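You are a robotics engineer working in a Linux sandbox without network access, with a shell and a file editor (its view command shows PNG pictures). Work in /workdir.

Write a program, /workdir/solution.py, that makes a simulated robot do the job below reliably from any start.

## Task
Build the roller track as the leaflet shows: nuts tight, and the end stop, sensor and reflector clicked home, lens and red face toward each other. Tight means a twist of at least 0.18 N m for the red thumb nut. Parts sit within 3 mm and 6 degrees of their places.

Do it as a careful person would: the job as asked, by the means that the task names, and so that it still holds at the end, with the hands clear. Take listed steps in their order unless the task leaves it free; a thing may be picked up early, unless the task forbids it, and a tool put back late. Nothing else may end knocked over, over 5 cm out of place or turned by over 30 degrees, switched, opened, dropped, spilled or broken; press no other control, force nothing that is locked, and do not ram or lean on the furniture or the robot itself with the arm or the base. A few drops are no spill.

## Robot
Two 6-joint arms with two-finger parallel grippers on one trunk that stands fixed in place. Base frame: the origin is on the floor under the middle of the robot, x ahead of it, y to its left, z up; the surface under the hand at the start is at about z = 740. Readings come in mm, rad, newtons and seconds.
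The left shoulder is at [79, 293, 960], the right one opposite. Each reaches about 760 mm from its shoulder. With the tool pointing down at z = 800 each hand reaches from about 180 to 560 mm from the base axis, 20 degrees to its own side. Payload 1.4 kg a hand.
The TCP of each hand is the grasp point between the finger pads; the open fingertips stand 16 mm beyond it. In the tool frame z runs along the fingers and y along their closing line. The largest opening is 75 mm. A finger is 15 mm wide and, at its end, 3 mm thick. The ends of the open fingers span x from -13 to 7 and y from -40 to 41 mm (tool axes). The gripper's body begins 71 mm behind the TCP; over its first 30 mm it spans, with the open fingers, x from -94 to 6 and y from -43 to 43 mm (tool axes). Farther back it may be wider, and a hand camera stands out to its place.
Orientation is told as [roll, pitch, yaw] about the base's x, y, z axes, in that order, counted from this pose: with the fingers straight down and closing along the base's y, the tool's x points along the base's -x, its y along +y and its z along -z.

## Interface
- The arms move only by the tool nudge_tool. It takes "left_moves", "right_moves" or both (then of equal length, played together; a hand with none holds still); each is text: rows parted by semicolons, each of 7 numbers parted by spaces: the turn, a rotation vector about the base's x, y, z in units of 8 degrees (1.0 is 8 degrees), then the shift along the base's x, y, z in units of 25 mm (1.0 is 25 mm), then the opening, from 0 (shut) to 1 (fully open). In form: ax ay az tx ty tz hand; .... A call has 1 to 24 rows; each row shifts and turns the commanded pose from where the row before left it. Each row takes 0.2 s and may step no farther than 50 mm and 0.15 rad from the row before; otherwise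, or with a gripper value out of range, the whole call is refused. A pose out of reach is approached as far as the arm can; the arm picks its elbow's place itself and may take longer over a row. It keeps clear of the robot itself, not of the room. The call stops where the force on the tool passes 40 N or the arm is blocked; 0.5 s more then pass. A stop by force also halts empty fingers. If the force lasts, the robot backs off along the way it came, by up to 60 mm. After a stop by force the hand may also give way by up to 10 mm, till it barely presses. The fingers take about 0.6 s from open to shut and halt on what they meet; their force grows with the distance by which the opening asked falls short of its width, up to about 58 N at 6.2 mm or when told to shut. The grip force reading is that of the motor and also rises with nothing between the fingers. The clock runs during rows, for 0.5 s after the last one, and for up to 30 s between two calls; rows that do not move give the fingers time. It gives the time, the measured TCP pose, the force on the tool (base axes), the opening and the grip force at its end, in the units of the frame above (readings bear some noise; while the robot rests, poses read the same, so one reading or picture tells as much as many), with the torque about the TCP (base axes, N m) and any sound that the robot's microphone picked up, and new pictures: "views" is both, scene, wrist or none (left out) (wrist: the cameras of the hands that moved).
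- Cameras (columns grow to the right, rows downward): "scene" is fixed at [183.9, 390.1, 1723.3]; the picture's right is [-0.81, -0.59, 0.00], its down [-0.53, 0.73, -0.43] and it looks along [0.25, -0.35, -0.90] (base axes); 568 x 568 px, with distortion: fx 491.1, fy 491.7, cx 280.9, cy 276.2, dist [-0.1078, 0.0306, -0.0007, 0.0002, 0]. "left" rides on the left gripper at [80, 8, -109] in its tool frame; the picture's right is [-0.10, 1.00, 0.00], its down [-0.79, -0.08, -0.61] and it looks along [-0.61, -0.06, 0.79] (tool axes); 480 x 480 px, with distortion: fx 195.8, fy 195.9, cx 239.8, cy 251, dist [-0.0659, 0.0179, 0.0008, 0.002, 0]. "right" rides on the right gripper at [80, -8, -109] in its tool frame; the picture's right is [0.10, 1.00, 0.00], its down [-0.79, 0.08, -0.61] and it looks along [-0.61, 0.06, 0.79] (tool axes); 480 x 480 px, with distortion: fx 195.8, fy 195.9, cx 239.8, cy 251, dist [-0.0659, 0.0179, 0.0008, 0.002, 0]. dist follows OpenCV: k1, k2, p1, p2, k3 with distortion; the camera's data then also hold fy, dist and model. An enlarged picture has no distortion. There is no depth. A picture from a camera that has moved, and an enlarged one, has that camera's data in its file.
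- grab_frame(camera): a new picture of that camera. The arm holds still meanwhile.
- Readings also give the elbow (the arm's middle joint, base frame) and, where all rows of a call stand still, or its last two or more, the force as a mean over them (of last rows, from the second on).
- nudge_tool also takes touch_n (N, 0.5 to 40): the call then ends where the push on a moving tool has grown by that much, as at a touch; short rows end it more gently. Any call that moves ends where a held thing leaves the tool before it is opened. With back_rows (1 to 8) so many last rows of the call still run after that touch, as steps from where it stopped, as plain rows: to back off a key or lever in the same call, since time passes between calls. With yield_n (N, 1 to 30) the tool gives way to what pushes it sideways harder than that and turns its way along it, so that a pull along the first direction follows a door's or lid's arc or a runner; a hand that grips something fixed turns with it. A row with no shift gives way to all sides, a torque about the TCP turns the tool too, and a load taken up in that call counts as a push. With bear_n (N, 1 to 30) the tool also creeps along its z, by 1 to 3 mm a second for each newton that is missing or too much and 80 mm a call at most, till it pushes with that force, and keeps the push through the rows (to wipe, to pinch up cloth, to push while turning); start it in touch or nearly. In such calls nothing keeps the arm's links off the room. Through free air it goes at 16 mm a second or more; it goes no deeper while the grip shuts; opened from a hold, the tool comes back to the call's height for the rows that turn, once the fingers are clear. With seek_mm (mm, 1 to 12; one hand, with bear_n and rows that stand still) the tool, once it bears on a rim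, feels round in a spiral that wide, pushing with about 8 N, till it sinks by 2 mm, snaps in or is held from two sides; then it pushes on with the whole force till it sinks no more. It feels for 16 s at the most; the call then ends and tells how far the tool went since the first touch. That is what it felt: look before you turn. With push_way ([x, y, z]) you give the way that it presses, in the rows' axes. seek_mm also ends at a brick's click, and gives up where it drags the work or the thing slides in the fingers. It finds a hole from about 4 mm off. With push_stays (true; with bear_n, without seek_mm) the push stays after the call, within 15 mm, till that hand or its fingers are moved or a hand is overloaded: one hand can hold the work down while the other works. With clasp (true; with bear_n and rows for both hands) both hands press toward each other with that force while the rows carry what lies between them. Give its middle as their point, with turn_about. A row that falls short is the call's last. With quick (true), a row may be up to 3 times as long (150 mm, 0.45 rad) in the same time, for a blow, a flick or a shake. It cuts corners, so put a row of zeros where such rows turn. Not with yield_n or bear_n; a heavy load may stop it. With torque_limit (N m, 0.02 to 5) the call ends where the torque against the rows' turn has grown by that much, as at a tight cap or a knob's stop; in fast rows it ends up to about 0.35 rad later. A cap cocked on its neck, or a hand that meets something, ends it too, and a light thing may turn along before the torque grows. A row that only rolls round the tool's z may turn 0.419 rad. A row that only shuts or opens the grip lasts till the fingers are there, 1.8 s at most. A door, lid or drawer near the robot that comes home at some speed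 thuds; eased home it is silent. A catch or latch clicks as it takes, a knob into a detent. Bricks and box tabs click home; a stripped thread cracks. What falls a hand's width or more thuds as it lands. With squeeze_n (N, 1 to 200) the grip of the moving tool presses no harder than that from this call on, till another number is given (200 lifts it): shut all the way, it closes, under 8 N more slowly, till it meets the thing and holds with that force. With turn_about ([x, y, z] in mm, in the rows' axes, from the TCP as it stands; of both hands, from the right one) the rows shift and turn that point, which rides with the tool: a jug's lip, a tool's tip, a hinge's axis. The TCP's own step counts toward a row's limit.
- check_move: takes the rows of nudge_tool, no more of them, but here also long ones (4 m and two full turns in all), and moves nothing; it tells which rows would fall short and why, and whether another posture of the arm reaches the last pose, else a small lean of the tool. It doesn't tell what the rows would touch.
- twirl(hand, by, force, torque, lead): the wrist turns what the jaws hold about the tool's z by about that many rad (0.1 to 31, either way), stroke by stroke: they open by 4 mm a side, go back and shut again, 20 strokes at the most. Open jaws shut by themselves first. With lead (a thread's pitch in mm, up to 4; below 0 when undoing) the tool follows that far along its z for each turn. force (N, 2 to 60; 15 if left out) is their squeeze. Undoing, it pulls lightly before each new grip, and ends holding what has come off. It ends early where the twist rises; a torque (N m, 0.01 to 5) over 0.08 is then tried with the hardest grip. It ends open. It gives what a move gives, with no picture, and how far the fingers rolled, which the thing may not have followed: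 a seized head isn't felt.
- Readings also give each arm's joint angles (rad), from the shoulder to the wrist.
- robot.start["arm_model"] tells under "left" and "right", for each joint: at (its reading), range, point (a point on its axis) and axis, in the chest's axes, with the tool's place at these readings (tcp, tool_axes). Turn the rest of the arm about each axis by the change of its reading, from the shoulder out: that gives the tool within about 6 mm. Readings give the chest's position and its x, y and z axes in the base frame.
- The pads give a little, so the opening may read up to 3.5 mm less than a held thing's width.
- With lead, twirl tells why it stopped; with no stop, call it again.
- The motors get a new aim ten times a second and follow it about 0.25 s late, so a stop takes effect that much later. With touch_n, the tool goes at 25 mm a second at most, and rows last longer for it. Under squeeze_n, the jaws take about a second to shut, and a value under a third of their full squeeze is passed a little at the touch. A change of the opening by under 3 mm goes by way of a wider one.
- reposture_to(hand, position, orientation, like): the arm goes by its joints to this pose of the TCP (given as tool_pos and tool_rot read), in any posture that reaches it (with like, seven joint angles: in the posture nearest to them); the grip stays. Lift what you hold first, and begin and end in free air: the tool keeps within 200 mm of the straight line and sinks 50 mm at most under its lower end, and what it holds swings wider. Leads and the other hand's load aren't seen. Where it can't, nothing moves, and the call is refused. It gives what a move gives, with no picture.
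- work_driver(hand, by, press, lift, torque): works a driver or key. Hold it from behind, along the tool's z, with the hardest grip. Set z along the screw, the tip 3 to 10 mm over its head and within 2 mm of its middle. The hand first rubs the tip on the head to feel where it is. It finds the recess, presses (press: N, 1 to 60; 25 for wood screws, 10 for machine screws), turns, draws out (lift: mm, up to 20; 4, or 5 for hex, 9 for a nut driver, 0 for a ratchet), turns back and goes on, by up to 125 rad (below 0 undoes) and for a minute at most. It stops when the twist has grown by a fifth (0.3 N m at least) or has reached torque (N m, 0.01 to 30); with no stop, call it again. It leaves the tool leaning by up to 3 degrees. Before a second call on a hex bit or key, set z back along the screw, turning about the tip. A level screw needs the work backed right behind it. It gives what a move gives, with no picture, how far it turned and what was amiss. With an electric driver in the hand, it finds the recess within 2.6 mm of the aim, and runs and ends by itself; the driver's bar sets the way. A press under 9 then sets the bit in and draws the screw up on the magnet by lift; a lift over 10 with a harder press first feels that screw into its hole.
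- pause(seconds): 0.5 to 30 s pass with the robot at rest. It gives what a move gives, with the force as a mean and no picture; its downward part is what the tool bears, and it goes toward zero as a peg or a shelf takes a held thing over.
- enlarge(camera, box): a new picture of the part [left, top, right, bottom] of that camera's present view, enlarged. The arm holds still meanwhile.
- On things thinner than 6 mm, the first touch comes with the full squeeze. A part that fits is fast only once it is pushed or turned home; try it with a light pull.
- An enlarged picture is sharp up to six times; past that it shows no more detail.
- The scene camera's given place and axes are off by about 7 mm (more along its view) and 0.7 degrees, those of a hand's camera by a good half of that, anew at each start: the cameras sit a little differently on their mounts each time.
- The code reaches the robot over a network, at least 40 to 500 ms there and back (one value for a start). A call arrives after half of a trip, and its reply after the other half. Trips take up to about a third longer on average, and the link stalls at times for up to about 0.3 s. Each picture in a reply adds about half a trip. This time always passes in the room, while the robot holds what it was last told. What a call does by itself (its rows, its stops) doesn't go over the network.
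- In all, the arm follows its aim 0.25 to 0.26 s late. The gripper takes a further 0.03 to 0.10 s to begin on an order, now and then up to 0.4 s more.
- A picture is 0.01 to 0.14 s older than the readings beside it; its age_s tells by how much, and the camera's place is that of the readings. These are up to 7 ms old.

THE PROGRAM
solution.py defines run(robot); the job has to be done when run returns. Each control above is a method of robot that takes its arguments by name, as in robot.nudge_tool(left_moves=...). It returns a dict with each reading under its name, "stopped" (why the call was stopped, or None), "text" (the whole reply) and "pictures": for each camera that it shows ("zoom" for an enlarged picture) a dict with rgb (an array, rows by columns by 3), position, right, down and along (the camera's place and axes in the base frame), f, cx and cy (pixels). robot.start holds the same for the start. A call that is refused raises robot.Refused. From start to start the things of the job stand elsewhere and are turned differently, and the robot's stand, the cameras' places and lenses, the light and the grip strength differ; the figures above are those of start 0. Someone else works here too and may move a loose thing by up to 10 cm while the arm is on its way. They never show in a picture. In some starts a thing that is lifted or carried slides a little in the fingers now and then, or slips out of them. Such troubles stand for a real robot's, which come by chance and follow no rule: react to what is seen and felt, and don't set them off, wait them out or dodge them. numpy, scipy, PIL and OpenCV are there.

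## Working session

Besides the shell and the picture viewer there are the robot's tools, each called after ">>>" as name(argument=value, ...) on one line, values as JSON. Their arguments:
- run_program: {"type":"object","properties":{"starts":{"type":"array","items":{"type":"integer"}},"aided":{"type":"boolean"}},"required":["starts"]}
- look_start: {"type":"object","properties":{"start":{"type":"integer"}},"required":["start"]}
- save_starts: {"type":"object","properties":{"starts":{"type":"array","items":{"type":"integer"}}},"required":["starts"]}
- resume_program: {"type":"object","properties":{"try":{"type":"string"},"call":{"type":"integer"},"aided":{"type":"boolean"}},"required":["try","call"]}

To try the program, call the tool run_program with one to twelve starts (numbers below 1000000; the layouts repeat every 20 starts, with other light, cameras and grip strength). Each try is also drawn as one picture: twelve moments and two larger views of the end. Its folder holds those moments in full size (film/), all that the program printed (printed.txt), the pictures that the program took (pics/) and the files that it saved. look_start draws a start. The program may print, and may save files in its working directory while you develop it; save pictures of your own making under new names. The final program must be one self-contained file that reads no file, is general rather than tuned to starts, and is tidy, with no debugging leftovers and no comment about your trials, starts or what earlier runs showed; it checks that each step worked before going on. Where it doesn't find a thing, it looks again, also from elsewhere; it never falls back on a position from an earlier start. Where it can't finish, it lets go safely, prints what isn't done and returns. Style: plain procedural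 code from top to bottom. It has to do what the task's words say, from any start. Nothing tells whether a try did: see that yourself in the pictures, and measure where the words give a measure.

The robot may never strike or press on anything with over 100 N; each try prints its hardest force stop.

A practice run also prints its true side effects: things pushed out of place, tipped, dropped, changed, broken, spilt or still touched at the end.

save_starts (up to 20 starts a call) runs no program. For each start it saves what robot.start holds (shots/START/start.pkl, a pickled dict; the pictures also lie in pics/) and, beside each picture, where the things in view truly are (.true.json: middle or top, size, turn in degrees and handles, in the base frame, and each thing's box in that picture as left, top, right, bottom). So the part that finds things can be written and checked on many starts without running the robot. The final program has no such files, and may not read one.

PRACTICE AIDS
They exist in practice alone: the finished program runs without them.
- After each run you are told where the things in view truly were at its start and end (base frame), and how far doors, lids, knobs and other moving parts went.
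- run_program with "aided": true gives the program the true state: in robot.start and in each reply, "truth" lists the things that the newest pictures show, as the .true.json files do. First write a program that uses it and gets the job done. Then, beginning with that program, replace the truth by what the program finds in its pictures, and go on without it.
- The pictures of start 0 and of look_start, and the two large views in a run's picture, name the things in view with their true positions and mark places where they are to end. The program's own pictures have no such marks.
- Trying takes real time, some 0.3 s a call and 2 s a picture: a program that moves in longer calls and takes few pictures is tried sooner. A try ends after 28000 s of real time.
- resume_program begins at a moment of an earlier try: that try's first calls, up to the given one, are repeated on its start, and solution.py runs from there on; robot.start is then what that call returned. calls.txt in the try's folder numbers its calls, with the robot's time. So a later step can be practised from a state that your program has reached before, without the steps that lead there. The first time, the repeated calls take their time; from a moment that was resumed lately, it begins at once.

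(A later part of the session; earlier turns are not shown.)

>>> run_program(starts=[100,101,102,103,104,105,106,107,108,109,110,111])

```text
start 100: the program ran to its end; ended at 1782 s after 1148 calls; force stops 0; side effects: none; picture: runs/036_start100/film.png
truly, at the start (base frame, mm): notched rail middle [576.0, 264.0, 757.0], turned 90.0 degrees; guide strip middle [585.0, -435.0, 746.0], turned -91.0 degrees; notched rail middle [690.0, 228.0, 757.0], turned -92.0 degrees; guide strip middle [633.0, -439.0, 746.0], turned -85.0 degrees; steel roller middle [447.0, 334.0, 760.0], turned -87.0 degrees; steel roller middle [443.0, 406.0, 760.0], turned -87.0 degrees; steel roller middle [453.0, 191.0, 760.0], turned -87.0 degrees; steel roller middle [448.0, 298.0, 760.0], turned -87.0 degrees; orange roller middle [451.0, 227.0, 760.0], turned -87.0 degrees; steel roller middle [450.0, 263.0, 760.0], turned -87.0 degrees; orange roller middle [445.0, 370.0, 760.0], turned -87.0 degrees; red thumb nut middle [714.0, -304.0, 747.0], turned -17.0 degrees; red thumb nut middle [729.0, -128.0, 747.0], turned 149.0 degrees; red thumb nut middle [324.0, -303.0, 747.0], turned 20.0 degrees; red thumb nut middle [429.0, -575.0, 747.0], turned -2.0 degrees; end stop middle [428.0, -454.0, 776.0], turned -89.0 degrees
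truly, at the end (base frame, mm): notched rail middle [486.0, -80.0, 769.0], turned 91.0 degrees; guide strip middle [487.0, -81.0, 792.0], turned 91.0 degrees; notched rail middle [362.0, -83.0, 769.0], turned -89.0 degrees; guide strip middle [362.0, -83.0, 792.0], turned 91.0 degrees; steel roller middle [421.0, -18.0, 779.0], turned -89.0 degrees; steel roller middle [421.0, 15.0, 779.0], turned -89.0 degrees; steel roller middle [423.0, -145.0, 779.0], turned -89.0 degrees; steel roller middle [421.0, -49.0, 779.0], turned -89.0 degrees; orange roller middle [425.0, -177.0, 779.0], turned -89.0 degrees; steel roller middle [422.0, -81.0, 779.0], turned -89.0 degrees; orange roller middle [423.0, -113.0, 779.0], turned -89.0 degrees; red thumb nut middle [489.0, -206.0, 805.0], turned -62.0 degrees; red thumb nut middle [365.0, -209.0, 805.0], turned -57.0 degrees; red thumb nut middle [484.0, 44.0, 805.0], turned 112.0 degrees; red thumb nut middle [360.0, 41.0, 805.0], turned -161.0 degrees; end stop middle [428.0, -238.0, 782.0], turned -89.0 degrees
real 2663 s sim 1782 cpu 183 troubles 1

start 101: the program ran to its end; ended at 1483 s after 940 calls; force stops 4, the hardest at 40 N; side effects: none; picture: runs/036_start101/film.png
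truly, at the start (base frame, mm): notched rail middle [699.0, 367.0, 757.0], turned 83.0 degrees; guide strip middle [745.0, -322.0, 746.0], turned -96.0 degrees; notched rail middle [575.0, 439.0, 757.0], turned -64.0 degrees; guide strip middle [584.0, -351.0, 746.0], turned 94.0 degrees; steel roller middle [390.0, 458.0, 760.0], turned -89.0 degrees; steel roller middle [388.0, 530.0, 760.0], turned -89.0 degrees; steel roller middle [393.0, 315.0, 760.0], turned -89.0 degrees; steel roller middle [390.0, 422.0, 760.0], turned -89.0 degrees; orange roller middle [392.0, 350.0, 760.0], turned -89.0 degrees; steel roller middle [391.0, 387.0, 760.0], turned -89.0 degrees; orange roller middle [389.0, 494.0, 760.0], turned -89.0 degrees; red thumb nut middle [368.0, -212.0, 747.0], turned -75.0 degrees; red thumb nut middle [345.0, -321.0, 747.0], turned -101.0 degrees; red thumb nut middle [380.0, 31.0, 747.0], turned -146.0 degrees; red thumb nut middle [641.0, -171.0, 747.0], turned -104.0 degrees; end stop middle [470.0, -338.0, 776.0], turned -105.0 degrees
truly, at the end (base frame, mm): notched rail middle [411.0, 70.0, 769.0], turned -85.0 degrees; guide strip middle [413.0, 69.0, 792.0], turned -85.0 degrees; notched rail middle [535.0, 82.0, 769.0], turned -85.0 degrees; guide strip middle [536.0, 82.0, 792.0], turned -85.0 degrees; steel roller middle [467.0, 139.0, 779.0], turned -85.0 degrees; steel roller middle [464.0, 171.0, 779.0], turned -85.0 degrees; steel roller middle [478.0, 13.0, 779.0], turned -85.0 degrees; steel roller middle [471.0, 108.0, 779.0], turned -85.0 degrees; orange roller middle [481.0, -19.0, 779.0], turned -85.0 degrees; steel roller middle [473.0, 77.0, 779.0], turned -85.0 degrees; orange roller middle [477.0, 45.0, 779.0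], turned -85.0 degrees; red thumb nut middle [524.0, 205.0, 805.0], turned -44.0 degrees; red thumb nut middle [401.0, 194.0, 805.0], turned -164.0 degrees; red thumb nut middle [547.0, -44.0, 807.0], turned 24.0 degrees; red thumb nut middle [608.0, -108.0, 747.0], turned -74.0 degrees; end stop middle [470.0, -338.0, 776.0], turned -105.0 degrees
Given up, as the nut 1 is out of reach.  Not done: nut, nut, stop, sensor, reflector
real 2077 s sim 1483 cpu 139 troubles 8

start 102: the program ran to its end; ended at 1825 s after 1131 calls; force stops 0; side effects: none; picture: runs/036_start102/film.png
truly, at the start (base frame, mm): notched rail middle [575.0, 289.0, 757.0], turned -88.0 degrees; guide strip middle [562.0, -432.0, 746.0], turned 89.0 degrees; notched rail middle [643.0, 306.0, 757.0], turned -87.0 degrees; guide strip middle [742.0, -462.0, 746.0], turned 64.0 degrees; steel roller middle [446.0, 310.0, 760.0], turned -98.0 degrees; steel roller middle [457.0, 381.0, 760.0], turned -98.0 degrees; steel roller middle [425.0, 169.0, 760.0], turned -98.0 degrees; steel roller middle [441.0, 275.0, 760.0], turned -98.0 degrees; orange roller middle [430.0, 203.0, 760.0], turned -98.0 degrees; steel roller middle [436.0, 240.0, 760.0], turned -98.0 degrees; orange roller middle [451.0, 346.0, 760.0], turned -98.0 degrees; red thumb nut middle [372.0, -554.0, 747.0], turned 15.0 degrees; red thumb nut middle [639.0, -332.0, 747.0], turned -146.0 degrees; red thumb nut middle [634.0, -509.0, 747.0], turned 100.0 degrees; red thumb nut middle [427.0, -522.0, 747.0], turned 79.0 degrees; end stop middle [429.0, -455.0, 776.0], turned -83.0 degrees
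truly, at the end (base frame, mm): notched rail middle [494.0, -77.0, 769.0], turned -90.0 degrees; guide strip middle [495.0, -78.0, 792.0], turned -90.0 degrees; notched rail middle [370.0, -76.0, 769.0], turned -90.0 degrees; guide strip middle [370.0, -77.0, 792.0], turned 90.0 degrees; steel roller middle [432.0, -12.0, 779.0], turned -90.0 degrees; steel roller middle [432.0, 20.0, 779.0], turned -90.0 degrees; steel roller middle [430.0, -140.0, 779.0], turned -90.0 degrees; steel roller middle [430.0, -44.0, 779.0], turned -90.0 degrees; orange roller middle [430.0, -173.0, 779.0], turned -90.0 degrees; steel roller middle [430.0, -76.0, 779.0], turned -90.0 degrees; orange roller middle [432.0, -108.0, 779.0], turned -90.0 degrees; red thumb nut middle [371.0, 48.0, 805.0], turned -144.0 degrees; red thumb nut middle [495.0, 48.0, 805.0], turned -153.0 degrees; red thumb nut middle [370.0, -202.0, 805.0], turned 135.0 degrees; red thumb nut middle [494.0, -202.0, 805.0], turned 121.0 degrees; end stop middle [432.0, -233.0, 782.0], turned -91.0 degrees
real 2736 s sim 1825 cpu 161 troubles 0

start 103: the program ran to its end; ended at 1874 s after 1121 calls; force stops 0; side effects: none; picture: runs/036_start103/film.png
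truly, at the start (base frame, mm): notched rail middle [620.0, 411.0, 757.0], turned -80.0 degrees; guide strip middle [614.0, -284.0, 746.0], turned -85.0 degrees; notched rail middle [732.0, 413.0, 757.0], turned -91.0 degrees; guide strip middle [689.0, -302.0, 746.0], turned -84.0 degrees; steel roller middle [470.0, 443.0, 760.0], turned -101.0 degrees; steel roller middle [483.0, 514.0, 760.0], turned -101.0 degrees; steel roller middle [444.0, 302.0, 760.0], turned -101.0 degrees; steel roller middle [463.0, 408.0, 760.0], turned -101.0 degrees; orange roller middle [450.0, 337.0, 760.0], turned -101.0 degrees; steel roller middle [457.0, 373.0, 760.0], turned -101.0 degrees; orange roller middle [477.0, 478.0, 760.0], turned -101.0 degrees; red thumb nut middle [405.0, -258.0, 747.0], turned 15.0 degrees; red thumb nut middle [417.0, -99.0, 747.0], turned -89.0 degrees; red thumb nut middle [549.0, -430.0, 747.0], turned 40.0 degrees; red thumb nut middle [543.0, -221.0, 747.0], turned -170.0 degrees; end stop middle [475.0, -305.0, 776.0], turned -90.0 degrees
truly, at the end (base frame, mm): notched rail middle [486.0, 73.0, 769.0], turned 91.0 degrees; guide strip middle [486.0, 73.0, 792.0], turned 91.0 degrees; notched rail middle [362.0, 72.0, 769.0], turned 91.0 degrees; guide strip middle [362.0, 71.0, 792.0], turned 91.0 degrees; steel roller middle [423.0, 137.0, 779.0], turned -90.0 degrees; steel roller middle [421.0, 169.0, 779.0], turned -90.0 degrees; steel roller middle [423.0, 8.0, 779.0], turned -90.0 degrees; steel roller middle [424.0, 104.0, 779.0], turned -90.0 degrees; orange roller middle [425.0, -23.0, 779.0], turned -90.0 degrees; steel roller middle [425.0, 73.0, 779.0], turned -90.0 degrees; orange roller middle [425.0, 41.0, 779.0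], turned -90.0 degrees; red thumb nut middle [489.0, -51.0, 805.0], turned -18.0 degrees; red thumb nut middle [360.0, 197.0, 805.0], turned -35.0 degrees; red thumb nut middle [365.0, -53.0, 805.0], turned 44.0 degrees; red thumb nut middle [484.0, 199.0, 805.0], turned 153.0 degrees; end stop middle [427.0, -83.0, 782.0], turned -89.0 degrees
real 2767 s sim 1874 cpu 164 troubles 0

start 104: the program ran to its end; ended at 1814 s after 1126 calls; force stops 0; side effects: none; picture: runs/036_start104/film.png
truly, at the start (base frame, mm): notched rail middle [692.0, 376.0, 757.0], turned -90.0 degrees; guide strip middle [622.0, -450.0, 746.0], turned 105.0 degrees; notched rail middle [638.0, 305.0, 757.0], turned -86.0 degrees; guide strip middle [791.0, -413.0, 746.0], turned -71.0 degrees; steel roller middle [496.0, 371.0, 760.0], turned -123.0 degrees; steel roller middle [536.0, 431.0, 760.0], turned -123.0 degrees; steel roller middle [418.0, 251.0, 760.0], turned -123.0 degrees; steel roller middle [477.0, 341.0, 760.0], turned -123.0 degrees; orange roller middle [437.0, 281.0, 760.0], turned -123.0 degrees; steel roller middle [457.0, 311.0, 760.0], turned -123.0 degrees; orange roller middle [516.0, 401.0, 760.0], turned -123.0 degrees; red thumb nut middle [368.0, -36.0, 747.0], turned 176.0 degrees; red thumb nut middle [540.0, -249.0, 747.0], turned 156.0 degrees; red thumb nut middle [543.0, -442.0, 747.0], turned -19.0 degrees; red thumb nut middle [337.0, -395.0, 747.0], turned 95.0 degrees; end stop middle [422.0, -391.0, 776.0], turned -91.0 degrees
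truly, at the end (base frame, mm): notched rail middle [397.0, -30.0, 769.0], turned 91.0 degrees; guide strip middle [521.0, -28.0, 792.0], turned -89.0 degrees; notched rail middle [520.0, -28.0, 769.0], turned -89.0 degrees; guide strip middle [397.0, -31.0, 792.0], turned 91.0 degrees; steel roller middle [458.0, 35.0, 779.0], turned -89.0 degrees; steel roller middle [458.0, 67.0, 779.0], turned -89.0 degrees; steel roller middle [459.0, -92.0, 779.0], turned -89.0 degrees; steel roller middle [458.0, 3.0, 779.0], turned -89.0 degrees; orange roller middle [459.0, -125.0, 779.0], turned -89.0 degrees; steel roller middle [458.0, -28.0, 779.0], turned -89.0 degrees; orange roller middle [458.0, -60.0, 779.0], turned -89.0 degrees; red thumb nut middle [519.0, 96.0, 805.0], turned 171.0 degrees; red thumb nut middle [524.0, -154.0, 805.0], turned -50.0 degrees; red thumb nut middle [400.0, -156.0, 805.0], turned 107.0 degrees; red thumb nut middle [395.0, 94.0, 805.0], turned 14.0 degrees; end stop middle [462.0, -186.0, 782.0], turned -89.0 degrees
real 2607 s sim 1814 cpu 159 troubles 0

start 105: the program ran to its end; ended at 1713 s after 1046 calls; force stops 0; side effects: none; picture: runs/036_start105/film.png
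truly, at the start (base frame, mm): notched rail middle [566.0, 374.0, 757.0], turned -92.0 degrees; guide strip middle [590.0, -422.0, 746.0], turned 93.0 degrees; notched rail middle [642.0, 456.0, 757.0], turned 74.0 degrees; guide strip middle [754.0, -376.0, 746.0], turned 141.0 degrees; steel roller middle [437.0, 427.0, 760.0], turned -104.0 degrees; steel roller middle [455.0, 496.0, 760.0], turned -104.0 degrees; steel roller middle [402.0, 288.0, 760.0], turned -104.0 degrees; steel roller middle [428.0, 392.0, 760.0], turned -104.0 degrees; orange roller middle [411.0, 322.0, 760.0], turned -104.0 degrees; steel roller middle [420.0, 358.0, 760.0], turned -104.0 degrees; orange roller middle [446.0, 462.0, 760.0], turned -104.0 degrees; red thumb nut middle [519.0, -349.0, 747.0], turned 129.0 degrees; red thumb nut middle [562.0, -224.0, 747.0], turned -162.0 degrees; red thumb nut middle [349.0, -242.0, 747.0], turned -8.0 degrees; red thumb nut middle [500.0, -428.0, 747.0], turned -98.0 degrees; end stop middle [417.0, -326.0, 776.0], turned -91.0 degrees
truly, at the end (base frame, mm): notched rail middle [516.0, 24.0, 769.0], turned 91.0 degrees; guide strip middle [516.0, 22.0, 792.0], turned -89.0 degrees; notched rail middle [392.0, 22.0, 769.0], turned -89.0 degrees; guide strip middle [392.0, 20.0, 792.0], turned -89.0 degrees; steel roller middle [452.0, 87.0, 779.0], turned -89.0 degrees; steel roller middle [451.0, 119.0, 779.0], turned -89.0 degrees; steel roller middle [453.0, -41.0, 779.0], turned -89.0 degrees; steel roller middle [455.0, 55.0, 779.0], turned -89.0 degrees; orange roller middle [454.0, -73.0, 779.0], turned -89.0 degrees; steel roller middle [452.0, 23.0, 779.0], turned -89.0 degrees; orange roller middle [454.0, -9.0,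 779.0], turned -89.0 degrees; red thumb nut middle [518.0, -102.0, 805.0], turned 96.0 degrees; red thumb nut middle [390.0, 146.0, 805.0], turned -155.0 degrees; red thumb nut middle [514.0, 148.0, 805.0], turned -19.0 degrees; red thumb nut middle [395.0, -104.0, 805.0], turned -159.0 degrees; end stop middle [457.0, -134.0, 782.0], turned -89.0 degrees
real 2596 s sim 1713 cpu 151 troubles 1

start 106: the program ran to its end; ended at 2218 s after 1106 calls; force stops 0; side effects: none; picture: runs/036_start106/film.png
truly, at the start (base frame, mm): notched rail middle [526.0, 320.0, 757.0], turned 105.0 degrees; guide strip middle [603.0, -438.0, 746.0], turned 86.0 degrees; notched rail middle [707.0, 240.0, 757.0], turned -96.0 degrees; guide strip middle [667.0, -435.0, 746.0], turned 86.0 degrees; steel roller middle [397.0, 269.0, 760.0], turned -90.0 degrees; steel roller middle [398.0, 341.0, 760.0], turned -90.0 degrees; steel roller middle [396.0, 126.0, 760.0], turned -90.0 degrees; steel roller middle [397.0, 233.0, 760.0], turned -90.0 degrees; orange roller middle [396.0, 161.0, 760.0], turned -90.0 degrees; steel roller middle [397.0, 198.0, 760.0], turned -90.0 degrees; orange roller middle [398.0, 305.0, 760.0], turned -90.0 degrees; red thumb nut middle [543.0, -311.0, 747.0], turned -142.0 degrees; red thumb nut middle [352.0, -316.0, 747.0], turned 72.0 degrees; red thumb nut middle [381.0, -227.0, 747.0], turned -8.0 degrees; red thumb nut middle [525.0, -440.0, 747.0], turned 115.0 degrees; end stop middle [427.0, -437.0, 776.0], turned -92.0 degrees
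truly, at the end (base frame, mm): notched rail middle [490.0, -78.0, 769.0], turned 90.0 degrees; guide strip middle [489.0, -79.0, 792.0], turned -90.0 degrees; notched rail middle [365.0, -79.0, 769.0], turned 90.0 degrees; guide strip middle [366.0, -81.0, 792.0], turned -90.0 degrees; steel roller middle [425.0, -14.0, 779.0], turned -90.0 degrees; steel roller middle [425.0, 18.0, 779.0], turned -90.0 degrees; steel roller middle [428.0, -143.0, 779.0], turned -90.0 degrees; steel roller middle [427.0, -47.0, 779.0], turned -89.0 degrees; orange roller middle [426.0, -175.0, 779.0], turned -90.0 degrees; steel roller middle [426.0, -78.0, 779.0], turned -90.0 degrees; orange roller middle [428.0, -111.0, 779.0], turned -89.0 degrees; red thumb nut middle [491.0, -204.0, 805.0], turned -46.0 degrees; red thumb nut middle [489.0, 46.0, 805.0], turned -31.0 degrees; red thumb nut middle [365.0, 45.0, 805.0], turned 58.0 degrees; red thumb nut middle [367.0, -205.0, 805.0], turned -74.0 degrees; end stop middle [429.0, -236.0, 782.0], turned -90.0 degrees
real 3059 s sim 2217 cpu 151 troubles 0

start 107: the program ran to its end; ended at 2465 s after 1145 calls; force stops 3, the hardest at 40 N; side effects: none; picture: runs/036_start107/film.png
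truly, at the start (base frame, mm): notched rail middle [500.0, 407.0, 757.0], turned 8.0 degrees; guide strip middle [648.0, -468.0, 746.0], turned -93.0 degrees; notched rail middle [810.0, 236.0, 757.0], turned -92.0 degrees; guide strip middle [693.0, -475.0, 746.0], turned -91.0 degrees; steel roller middle [504.0, 231.0, 760.0], turned -88.0 degrees; steel roller middle [501.0, 303.0, 760.0], turned -88.0 degrees; steel roller middle [509.0, 88.0, 760.0], turned -88.0 degrees; steel roller middle [505.0, 195.0, 760.0], turned -88.0 degrees; orange roller middle [508.0, 123.0, 760.0], turned -88.0 degrees; steel roller middle [506.0, 160.0, 760.0], turned -88.0 degrees; orange roller middle [502.0, 267.0, 760.0], turned -88.0 degrees; red thumb nut middle [783.0, -470.0, 747.0], turned 27.0 degrees; red thumb nut middle [459.0, -390.0, 747.0], turned 68.0 degrees; red thumb nut middle [378.0, -319.0, 747.0], turned -141.0 degrees; red thumb nut middle [757.0, -418.0, 747.0], turned -14.0 degrees; end stop middle [531.0, -528.0, 776.0], turned -103.0 degrees
truly, at the end (base frame, mm): notched rail middle [348.0, -35.0, 767.0], turned -176.0 degrees; guide strip middle [349.0, -34.0, 790.0], turned 4.0 degrees; notched rail middle [339.0, 90.0, 767.0], turned 5.0 degrees; guide strip middle [338.0, 89.0, 790.0], turned 5.0 degrees; steel roller middle [407.0, 33.0, 778.0], turned -176.0 degrees; steel roller middle [438.0, 35.0, 779.0], turned -176.0 degrees; steel roller middle [279.0, 21.0, 777.0], turned -175.0 degrees; steel roller middle [375.0, 31.0, 778.0], turned -176.0 degrees; orange roller middle [247.0, 19.0, 776.0], turned -176.0 degrees; steel roller middle [343.0, 28.0, 778.0], turned -176.0 degrees; orange roller middle [311.0, 24.0, 777.0],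 turned -175.0 degrees; red thumb nut middle [690.0, -540.0, 747.0], turned 16.0 degrees; red thumb nut middle [459.0, -390.0, 747.0], turned 68.0 degrees; red thumb nut middle [473.0, -25.0, 807.0], turned -124.0 degrees; red thumb nut middle [455.0, -554.0, 747.0], turned -56.0 degrees; end stop middle [531.0, -527.0, 776.0], turned -102.0 degrees
Given up, as the nut 2 does not run down the stud.  Not done: nut, nut, nut, nut, stop, sensor, reflector
real 2942 s sim 2464 cpu 199 troubles 9

start 108: the program ran to its end; ended at 1878 s after 1096 calls; force stops 0; side effects: none; picture: runs/036_start108/film.png
truly, at the start (base frame, mm): notched rail middle [541.0, 359.0, 757.0], turned -93.0 degrees; guide strip middle [609.0, -408.0, 746.0], turned -88.0 degrees; notched rail middle [735.0, 349.0, 757.0], turned 178.0 degrees; guide strip middle [686.0, -141.0, 746.0], turned -84.0 degrees; steel roller middle [404.0, 365.0, 760.0], turned -98.0 degrees; steel roller middle [413.0, 436.0, 760.0], turned -98.0 degrees; steel roller middle [385.0, 223.0, 760.0], turned -98.0 degrees; steel roller middle [399.0, 329.0, 760.0], turned -98.0 degrees; orange roller middle [389.0, 258.0, 760.0], turned -98.0 degrees; steel roller middle [394.0, 294.0, 760.0], turned -98.0 degrees; orange roller middle [408.0, 401.0, 760.0], turned -98.0 degrees; red thumb nut middle [511.0, -389.0, 747.0], turned -126.0 degrees; red thumb nut middle [377.0, 58.0, 747.0], turned 151.0 degrees; red thumb nut middle [368.0, -98.0, 747.0], turned 100.0 degrees; red thumb nut middle [365.0, -496.0, 747.0], turned 139.0 degrees; end stop middle [409.0, -418.0, 776.0], turned -91.0 degrees
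truly, at the end (base frame, mm): notched rail middle [509.0, -30.0, 769.0], turned 91.0 degrees; guide strip middle [385.0, -33.0, 792.0], turned 91.0 degrees; notched rail middle [386.0, -31.0, 769.0], turned 91.0 degrees; guide strip middle [509.0, -30.0, 792.0], turned -89.0 degrees; steel roller middle [448.0, 34.0, 779.0], turned -89.0 degrees; steel roller middle [446.0, 66.0, 779.0], turned -89.0 degrees; steel roller middle [448.0, -94.0, 779.0], turned -89.0 degrees; steel roller middle [447.0, 2.0, 779.0], turned -89.0 degrees; orange roller middle [448.0, -126.0, 779.0], turned -89.0 degrees; steel roller middle [447.0, -30.0, 779.0], turned -89.0 degrees; orange roller middle [448.0, -62.0, 779.0], turned -89.0 degrees; red thumb nut middle [387.0, -157.0, 805.0], turned -136.0 degrees; red thumb nut middle [508.0, 95.0, 805.0], turned 111.0 degrees; red thumb nut middle [384.0, 93.0, 805.0], turned 74.0 degrees; red thumb nut middle [511.0, -155.0, 805.0], turned -11.0 degrees; end stop middle [450.0, -187.0, 782.0], turned -89.0 degrees
real 2811 s sim 1878 cpu 162 troubles 2

start 109: the program ran to its end; ended at 2048 s after 1101 calls; force stops 0; side effects: none; picture: runs/036_start109/film.png
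truly, at the start (base frame, mm): notched rail middle [746.0, 301.0, 757.0], turned -92.0 degrees; guide strip middle [622.0, -354.0, 746.0], turned -86.0 degrees; notched rail middle [602.0, 415.0, 757.0], turned -80.0 degrees; guide strip middle [712.0, -356.0, 746.0], turned 101.0 degrees; steel roller middle [467.0, 378.0, 760.0], turned -95.0 degrees; steel roller middle [473.0, 450.0, 760.0], turned -95.0 degrees; steel roller middle [455.0, 235.0, 760.0], turned -95.0 degrees; steel roller middle [464.0, 342.0, 760.0], turned -95.0 degrees; orange roller middle [458.0, 270.0, 760.0], turned -95.0 degrees; steel roller middle [461.0, 307.0, 760.0], turned -95.0 degrees; orange roller middle [470.0, 414.0, 760.0], turned -95.0 degrees; red thumb nut middle [412.0, -71.0, 747.0], turned 125.0 degrees; red thumb nut middle [378.0, -316.0, 747.0], turned 44.0 degrees; red thumb nut middle [449.0, -417.0, 747.0], turned 18.0 degrees; red thumb nut middle [553.0, -415.0, 747.0], turned 6.0 degrees; end stop middle [538.0, -338.0, 776.0], turned -67.0 degrees
truly, at the end (base frame, mm): notched rail middle [391.0, 23.0, 769.0], turned -90.0 degrees; guide strip middle [516.0, 21.0, 792.0], turned 90.0 degrees; notched rail middle [515.0, 22.0, 769.0], turned 90.0 degrees; guide strip middle [392.0, 21.0, 792.0], turned -90.0 degrees; steel roller middle [455.0, 87.0, 779.0], turned -90.0 degrees; steel roller middle [455.0, 118.0, 779.0], turned -90.0 degrees; steel roller middle [452.0, -41.0, 779.0], turned -90.0 degrees; steel roller middle [453.0, 55.0, 779.0], turned -90.0 degrees; orange roller middle [452.0, -73.0, 779.0], turned -90.0 degrees; steel roller middle [452.0, 23.0, 779.0], turned -90.0 degrees; orange roller middle [453.0, -9.0, 779.0], turned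 -90.0 degrees; red thumb nut middle [517.0, 146.0, 805.0], turned -92.0 degrees; red thumb nut middle [393.0, 147.0, 805.0], turned 3.0 degrees; red thumb nut middle [515.0, -104.0, 805.0], turned -16.0 degrees; red thumb nut middle [391.0, -103.0, 805.0], turned -6.0 degrees; end stop middle [453.0, -134.0, 782.0], turned -90.0 degrees
real 2985 s sim 2048 cpu 171 troubles 0

start 110: the program ran to its end; ended at 2319 s after 1303 calls; force stops 0; side effects: none; picture: runs/036_start110/film.png
truly, at the start (base frame, mm): notched rail middle [592.0, 359.0, 757.0], turned -93.0 degrees; guide strip middle [581.0, -312.0, 746.0], turned -90.0 degrees; notched rail middle [664.0, 361.0, 757.0], turned -95.0 degrees; guide strip middle [634.0, -351.0, 746.0], turned -92.0 degrees; steel roller middle [457.0, 390.0, 760.0], turned -102.0 degrees; steel roller middle [472.0, 461.0, 760.0], turned -102.0 degrees; steel roller middle [427.0, 250.0, 760.0], turned -102.0 degrees; steel roller middle [449.0, 355.0, 760.0], turned -102.0 degrees; orange roller middle [434.0, 285.0, 760.0], turned -102.0 degrees; steel roller middle [442.0, 321.0, 760.0], turned -102.0 degrees; orange roller middle [464.0, 426.0, 760.0], turned -102.0 degrees; red thumb nut middle [730.0, -208.0, 747.0], turned -151.0 degrees; red thumb nut middle [794.0, -309.0, 747.0], turned -132.0 degrees; red thumb nut middle [404.0, -429.0, 747.0], turned -107.0 degrees; red thumb nut middle [515.0, -432.0, 747.0], turned -171.0 degrees; end stop middle [514.0, -338.0, 776.0], turned -71.0 degrees
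truly, at the end (base frame, mm): notched rail middle [509.0, 21.0, 769.0], turned 90.0 degrees; guide strip middle [510.0, 20.0, 792.0], turned 90.0 degrees; notched rail middle [385.0, 21.0, 769.0], turned 90.0 degrees; guide strip middle [385.0, 21.0, 792.0], turned 90.0 degrees; steel roller middle [447.0, 84.0, 779.0], turned -90.0 degrees; steel roller middle [448.0, 117.0, 779.0], turned -90.0 degrees; steel roller middle [446.0, -44.0, 779.0], turned -90.0 degrees; steel roller middle [445.0, 53.0, 779.0], turned -90.0 degrees; orange roller middle [446.0, -75.0, 779.0], turned -90.0 degrees; steel roller middle [447.0, 21.0, 779.0], turned -90.0 degrees; orange roller middle [448.0, -11.0, 779.0], turned -90.0 degrees; red thumb nut middle [385.0, 145.0, 805.0], turned -55.0 degrees; red thumb nut middle [386.0, -105.0, 805.0], turned -78.0 degrees; red thumb nut middle [509.0, 145.0, 805.0], turned 132.0 degrees; red thumb nut middle [510.0, -105.0, 805.0], turned 162.0 degrees; end stop middle [448.0, -136.0, 782.0], turned -90.0 degrees
real 3242 s sim 2319 cpu 192 troubles 2

start 111: the program ran to its end; ended at 3011 s after 1469 calls; force stops 1, the hardest at 40 N; side effects: none; picture: runs/036_start111/film.png
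truly, at the start (base frame, mm): notched rail middle [637.0, 365.0, 757.0], turned 94.0 degrees; guide strip middle [635.0, -325.0, 746.0], turned -89.0 degrees; notched rail middle [796.0, 428.0, 757.0], turned -111.0 degrees; guide strip middle [680.0, -319.0, 746.0], turned 91.0 degrees; steel roller middle [467.0, 399.0, 760.0], turned -77.0 degrees; steel roller middle [450.0, 469.0, 760.0], turned -77.0 degrees; steel roller middle [500.0, 260.0, 760.0], turned -77.0 degrees; steel roller middle [475.0, 364.0, 760.0], turned -77.0 degrees; orange roller middle [492.0, 294.0, 760.0], turned -77.0 degrees; steel roller middle [484.0, 330.0, 760.0], turned -77.0 degrees; orange roller middle [459.0, 434.0, 760.0], turned -77.0 degrees; red thumb nut middle [580.0, -370.0, 747.0], turned 58.0 degrees; red thumb nut middle [534.0, -257.0, 747.0], turned -153.0 degrees; red thumb nut middle [382.0, -220.0, 747.0], turned 134.0 degrees; red thumb nut middle [459.0, -405.0, 747.0], turned 120.0 degrees; end stop middle [455.0, -340.0, 776.0], turned -89.0 degrees
truly, at the end (base frame, mm): notched rail middle [505.0, 21.0, 769.0], turned 90.0 degrees; guide strip middle [505.0, 20.0, 792.0], turned 90.0 degrees; notched rail middle [381.0, 20.0, 769.0], turned 90.0 degrees; guide strip middle [382.0, 19.0, 792.0], turned -90.0 degrees; steel roller middle [443.0, 85.0, 779.0], turned -90.0 degrees; steel roller middle [442.0, 117.0, 779.0], turned -90.0 degrees; steel roller middle [442.0, -43.0, 779.0], turned -90.0 degrees; steel roller middle [443.0, 53.0, 779.0], turned -90.0 degrees; orange roller middle [442.0, -75.0, 779.0], turned -90.0 degrees; steel roller middle [442.0, 21.0, 779.0], turned -90.0 degrees; orange roller middle [444.0, -11.0, 779.0],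 turned -90.0 degrees; red thumb nut middle [382.0, -105.0, 805.0], turned -132.0 degrees; red thumb nut middle [382.0, 145.0, 805.0], turned 156.0 degrees; red thumb nut middle [506.0, 145.0, 805.0], turned 124.0 degrees; red thumb nut middle [506.0, -105.0, 805.0], turned 115.0 degrees; end stop middle [463.0, -136.0, 790.0], turned -90.0 degrees
real 4259 s sim 3011 cpu 316 troubles 6
```

```bash
cd /workdir; for s in 100 101 105 107 108 110 111; do echo "== $s"; grep -a "TROUBLE\|FOUND" runs/036_start$s/log.txt | cut -c1-220; done; cat lg.sh
```

```text
== 100
 140  192.8 FOUND plate False [415.27, -88.66, 741.58] [-0.0, 0.0, 1.0]
 876 1326.5 FOUND nut 4 True [502.05, -86.06, 772.78] [0.02, 0.14, -0.99]
 876 1326.5 TROUBLE there is no way to fetch the nut 4 
 884 1354.8 FOUND nut 4 True [493.49, -83.98, 765.76] [-0.0, 1.0, -0.03]
 909 1413.5 FOUND nut 4 True [508.27, -403.33, 752.54] [0.01, 1.0, -0.0]
== 101
 213  324.9 FOUND plate False [444.52, 61.14, 739.69] [0.0, -0.0, 1.0]
 925 1453.9 TROUBLE the arm did not get there: stopped in row 23 (right hand): the force on the tool passed its limit at 40 N (the readings are from after the stop); the commanded pose is now the measured one 
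 927 1456.0 TROUBLE the arm did not get there: stopped in row 1 (right hand): the force on the tool passed its limit at 40 N (the readings are from after the stop); the commanded pose is now the measured one 
 934 1471.6 TROUBLE the arm did not get there: stopped in row 12 (right hand): the force on the tool passed its limit at 40 N (the readings are from after the stop); the commanded pose is now the measured one 
 935 1472.3 TROUBLE the arm did not get there: stopped in row 1 (right hand): the force on the tool passed its limit at 40 N (the readings are from after the stop); the commanded pose is now the measured one 
 938 1476.4 TROUBLE the nut 1 is out of reach 
 938 1476.4 TROUBLE the nut 1 is out of reach 
 938 1476.4 TROUBLE the nut 1 is out of reach 
 938 1476.4 TROUBLE the nut 1 is out of reach 
== 105
 418  637.0 FOUND plate False [442.64, 33.74, 742.35] [0.0, -0.0, 1.0]
 966 1573.2 FOUND sensor True [450.16, -383.43, 743.41] [0.0, 0.0, 1.0]
 966 1573.2 TROUBLE the sensor had moved 
== 107
 147  296.7 FOUND rail 2 True [797.39, 237.23, 734.61] [-0.0, 0.02, 1.0]
 351  695.6 FOUND plate False [407.39, -134.98, 740.63] [0.0, -0.0, 1.0]
 621 1237.7 TROUBLE the arm did not get there: stopped in row 9 (right hand): the force on the tool passed its limit at 40 N (the readings are from after the stop); the commanded pose is now the measured one 
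 633 1265.7 FOUND strip 2 False [674.57, -481.66, 739.65] [-0.0, 0.0, 1.0]
 644 1298.2 FOUND strip 2 False [674.98, -482.25, 739.73] [-0.0, 0.0, 1.0]
 662 1345.0 FOUND strip 2 False [675.37, -485.16, 739.76] [-0.0, 0.0, 1.0]
 725 1485.4 FOUND nut 3 False [739.02, -425.93, 739.89] [-0.0, 0.0, 1.0]
 736 1514.8 FOUND nut 3 False [739.22, -425.77, 739.97] [-0.0, 0.0, 1.0]
 752 1555.2 FOUND nut 3 False [713.24, -452.36, 740.03] [-0.0, 0.0, 1.0]
 805 1678.2 FOUND nut 4 False [763.35, -478.63, 740.19] [-0.0, -0.0, 1.0]
 816 1709.8 FOUND nut 4 False [763.84, -478.91, 740.26] [-0.0, -0.0, 1.0]
 834 1749.2 FOUND nut 4 False [734.24, -505.55, 740.34] [-0.0, -0.0, 1.0]
 861 1814.1 FOUND nut 4 False [734.53, -506.19, 740.36] [-0.0, -0.0, 1.0]
 873 1844.4 FOUND nut 4 False [734.36, -506.39, 740.47] [-0.0, -0.0, 1.0]
 888 1882.5 FOUND nut 4 False [702.37, -527.53, 740.43] [-0.0, -0.0, 1.0]
 899 1914.9 FOUND nut 4 False [702.68, -528.26, 740.49] [-0.0, -0.0, 1.0]
 910 1943.6 FOUND nut 4 False [702.63, -528.25, 740.51] [-0.0, -0.0, 1.0]
 926 1983.3 FOUND nut 4 False [669.4, -547.57, 740.49] [-0.0, -0.0, 1.0]
1020 2185.5 TROUBLE the arm did not get there: stopped in row 17 (right hand): the force on the tool passed its limit at 40 N (the readings are from after the stop); the commanded pose is now the measured one 
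1026 2197.1 TROUBLE the arm did not get there: stopped in row 9 (right hand): the force on the tool passed its limit at 40 N (the readings are from after the stop); the commanded pose is now the measured one 
1052 2258.9 TROUBLE the arm did not get there: stopped in row 11 (left hand): the held thing left the tool; the commanded pose is now the measured one 
1124 2416.3 TROUBLE the nut 2 does not run down the stud 
1130 2433.9 TROUBLE the nut 2 does not run down the stud 
1134 2440.8 TROUBLE the nut 2 does not run down the stud 
1138 2447.5 TROUBLE the nut 2 does not run down the stud 
1142 2454.4 TROUBLE the nut 2 does not run down the stud 
== 108
 491  806.2 TROUBLE a part has slipped out 
 492  807.2 TROUBLE the arm did not get there: stopped in row 1 (right hand): the held thing left the tool; the commanded pose is now the measured one 
 502  829.1 FOUND strip 1 False [610.1, -375.07, 740.02] [0.0, 0.0, 1.0]
== 110
 123  200.1 TROUBLE the arm did not get there: stopped in row 2 (left hand): the held thing left the tool; the commanded pose is now the measured one 
 440  736.3 FOUND strip 1 True [585.25, -318.76, 738.81] [-0.01, -0.06, 1.0]
 440  736.3 TROUBLE the fingers missed the strip 1 
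 575  979.4 FOUND nut 4 False [791.1, -318.77, 739.95] [-0.0, -0.0, 1.0]
 585 1002.4 FOUND nut 4 False [791.15, -318.34, 739.78] [-0.0, -0.0, 1.0]
 601 1038.5 FOUND nut 4 False [773.5, -285.12, 739.9] [-0.0, -0.0, 1.0]
 650 1131.4 FOUND nut 4 False [773.12, -284.82, 740.46] [-0.0, -0.0, 1.0]
 661 1155.5 FOUND nut 4 False [773.03, -284.93, 740.33] [-0.0, -0.0, 1.0]
 678 1192.1 FOUND nut 4 False [733.09, -233.18, 740.21] [-0.0, -0.0, 1.0]
== 111
 117  227.7 FOUND plate False [448.66, 18.0, 738.96] [-0.0, 0.0, 1.0]
 169  316.1 TROUBLE the arm did not get there: stopped in row 13 (left hand): the force on the tool passed its limit at 40 N (the readings are from after the stop); the commanded pose is now the measured one 
 181  341.7 FOUND rail 2 True [795.18, 397.09, 748.21] [0.01, -1.0, 0.01]
 181  341.7 TROUBLE the rail 2 had moved 
 198  392.7 FOUND rail 2 True [724.87, 421.0, 748.63] [0.0, -1.0, 0.01]
 236  494.5 FOUND plate False [448.23, 17.14, 738.56] [-0.0, -0.0, 1.0]
 288  603.7 FOUND plate False [447.95, 17.08, 737.94] [-0.0, -0.0, 1.0]
 349  736.2 TROUBLE the steel 5 is lost 
 356  768.9 FOUND steel 5 True [436.2, -47.18, 787.1] [-0.17, 0.01, 0.99]
 471 1015.0 FOUND plate False [446.95, 17.35, 738.69] [-0.0, -0.0, 1.0]
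 579 1234.4 FOUND plate False [446.85, 17.52, 738.74] [-0.0, -0.0, 1.0]
 637 1355.1 FOUND strip 1 False [580.62, -329.96, 738.73] [-0.0, -0.0, 1.0]
1136 2394.6 FOUND plate False [447.51, 17.41, 738.67] [-0.0, -0.0, 1.0]
1194 2509.3 TROUBLE the arm did not get there: out of reach, approached as far as the arm can: row 1 
1335 2741.6 FOUND sensor True [351.94, -79.77, 781.43] [-0.01, -0.96, -0.26]
1335 2741.6 TROUBLE the sensor has not stayed in its place 
1354 2794.8 FOUND sensor True [347.35, -81.13, 782.45] [-0.03, -0.96, -0.27]
1354 2794.8 TROUBLE the fingers missed the sensor 
#!/bin/bash
# lg.sh RUN [from] [to]
awk -v a=${2:-0} -v b=${3:-99999} '!($1+0>0) || ($1>=a && $1<=b)' /workdir/runs/$1*/log.txt | grep -v -e 'stops so far' -e '  arrive' -e '  fit' -e candidate -e ' held .* \[' -e '^  *[~^]' | sed "s/np.float64//g; s/, 'final.*}/}/; s/'//g" | cut -c1-${W:-200}
```

```bash
cd /workdir && W=230 ./lg.sh 036_start101 895 945; awk '$1>=915 && $1<=927' runs/036_start101/log.txt | grep -a "arrive\|fit" | cut -c1-200
```

```text
 899 1413.6 turned nut 1 1230.0 0.08 3.9915038833631797 24.0 [0.42, -2.31, -0.07, 0.01, -0.0, -0.0]
 904 1421.4 CALL reposture_to {hand: right, position: [526.9713871854237, -42.628148652693675, 825.761785471277], like: [0.5002467433528299, 1.1711608853821547, 0.0, 0.6069187551107897, 1.336308927437494, 1.3095212546303996, -1.82
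 906 1423.4 CALL reposture_to {hand: right, position: [527.1947590720065, -38.86105237161152, 831.5820299599251], like: [0.5002467433528299, 1.1711608853821547, 0.0, 0.5848221453130374, 1.3518675875918766, 1.2918728756136098, -1.8
 915 1436.6 turned nut 1 1435.0 0.06 3.2531383656260004 23.6 [6.25, -4.33, -0.57, -0.02, -0.03, 0.01]
 918 1443.0 CALL reposture_to {hand: right, position: [527.611746530389, -42.36300607737128, 825.2900960037936], like: [0.49951196597105874, 1.167608027455684, 0.0, 0.616141711557327, 1.329486396327029, 1.3087912366525738, -1.8458
 921 1445.3 CALL reposture_to {hand: right, position: [534.0642011824079, -38.84210177623565, 821.8650074044272], like: [0.49951196597105874, 1.167608027455684, 0.0, 0.6323783253658104, 1.2835471438063186, 1.3087912366525738, -1.8
 923 1447.4 CALL reposture_to {hand: right, position: [533.0836959020168, -36.549806408200624, 832.4462832458674], like: [0.49951196597105874, 1.167608027455684, 0.0, 0.5908464610291352, 1.3227359125983413, 1.294325692713816, -1.8
 925 1453.9 TROUBLE the arm did not get there: stopped in row 23 (right hand): the force on the tool passed its limit at 40 N (the readings are from after the stop); the commanded pose is now the measured one 
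 927 1456.0 TROUBLE the arm did not get there: stopped in row 1 (right hand): the force on the tool passed its limit at 40 N (the readings are from after the stop); the commanded pose is now the measured one 
 930 1460.3 tighten nut 1 right 102.94734791567454 -47.05265208432546
 934 1471.6 TROUBLE the arm did not get there: stopped in row 12 (right hand): the force on the tool passed its limit at 40 N (the readings are from after the stop); the commanded pose is now the measured one 
 935 1472.3 TROUBLE the arm did not get there: stopped in row 1 (right hand): the force on the tool passed its limit at 40 N (the readings are from after the stop); the commanded pose is now the measured one 
 938 1476.4 TROUBLE the nut 1 is out of reach 
 938 1476.4 TROUBLE the nut 1 is out of reach 
 938 1476.4 TROUBLE the nut 1 is out of reach 
 938 1476.4 TROUBLE the nut 1 is out of reach 
 940 1482.7 END
 915 1436.6   arrive r push move [-2.  2. -1.] off [ 6.25 -4.33 -0.57] dq [ -3   4  -5 -13  32  -7] F [-5.  -6.6  0.3]
 917 1442.2   arrive r free move [-0. -8. -1.] off [4.88 0.73 4.74] dq [ -3 -11   2 -14   0  -5] F [-10.1  -4.7  -0.5]
 919 1443.0   fit plate ov408 share 0.87 sup 0.81 n 173 surprise 3.8 slack 4
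 919 1443.0   fit rail 1 ov408 share 1.00 sup 1.00 n 58 surprise 1.5 slack 0
 919 1443.0   fit rail 2 ov408 share 0.92 sup 0.89 n 13 surprise 0.1 slack 0
 919 1443.0   fit strip 1 ov408 share 0.88 sup 0.77 n 32 surprise 0.7 slack 0
 919 1443.0   fit strip 2 ov408 share 0.60 sup 0.63 n 10 surprise 0.5 slack 0
 919 1443.0   fit nut 1 ov408 share 0.95 sup 0.93 n 41 surprise 0.7 slack 0
 920 1444.5   arrive r free move [ 0.  0. -4.] off [-1.59 -1.61 -9.88] dq [ 0 16  8 -8  4  0] F [6.2 3.7 0.6]
 922 1446.5   arrive r free move [ 2.  2. 10.] off [3.89 1.26 7.9 ] dq [  0 -21  11 -15   4   0] F [-9.4 -5.7 -1.2]
 926 1454.9   arrive r push move [0. 0. 0.] off [-12.88  -6.44 -20.56] dq [ 1  3 67  1  0  6] F [-11.8  -7.   -9.1]
```

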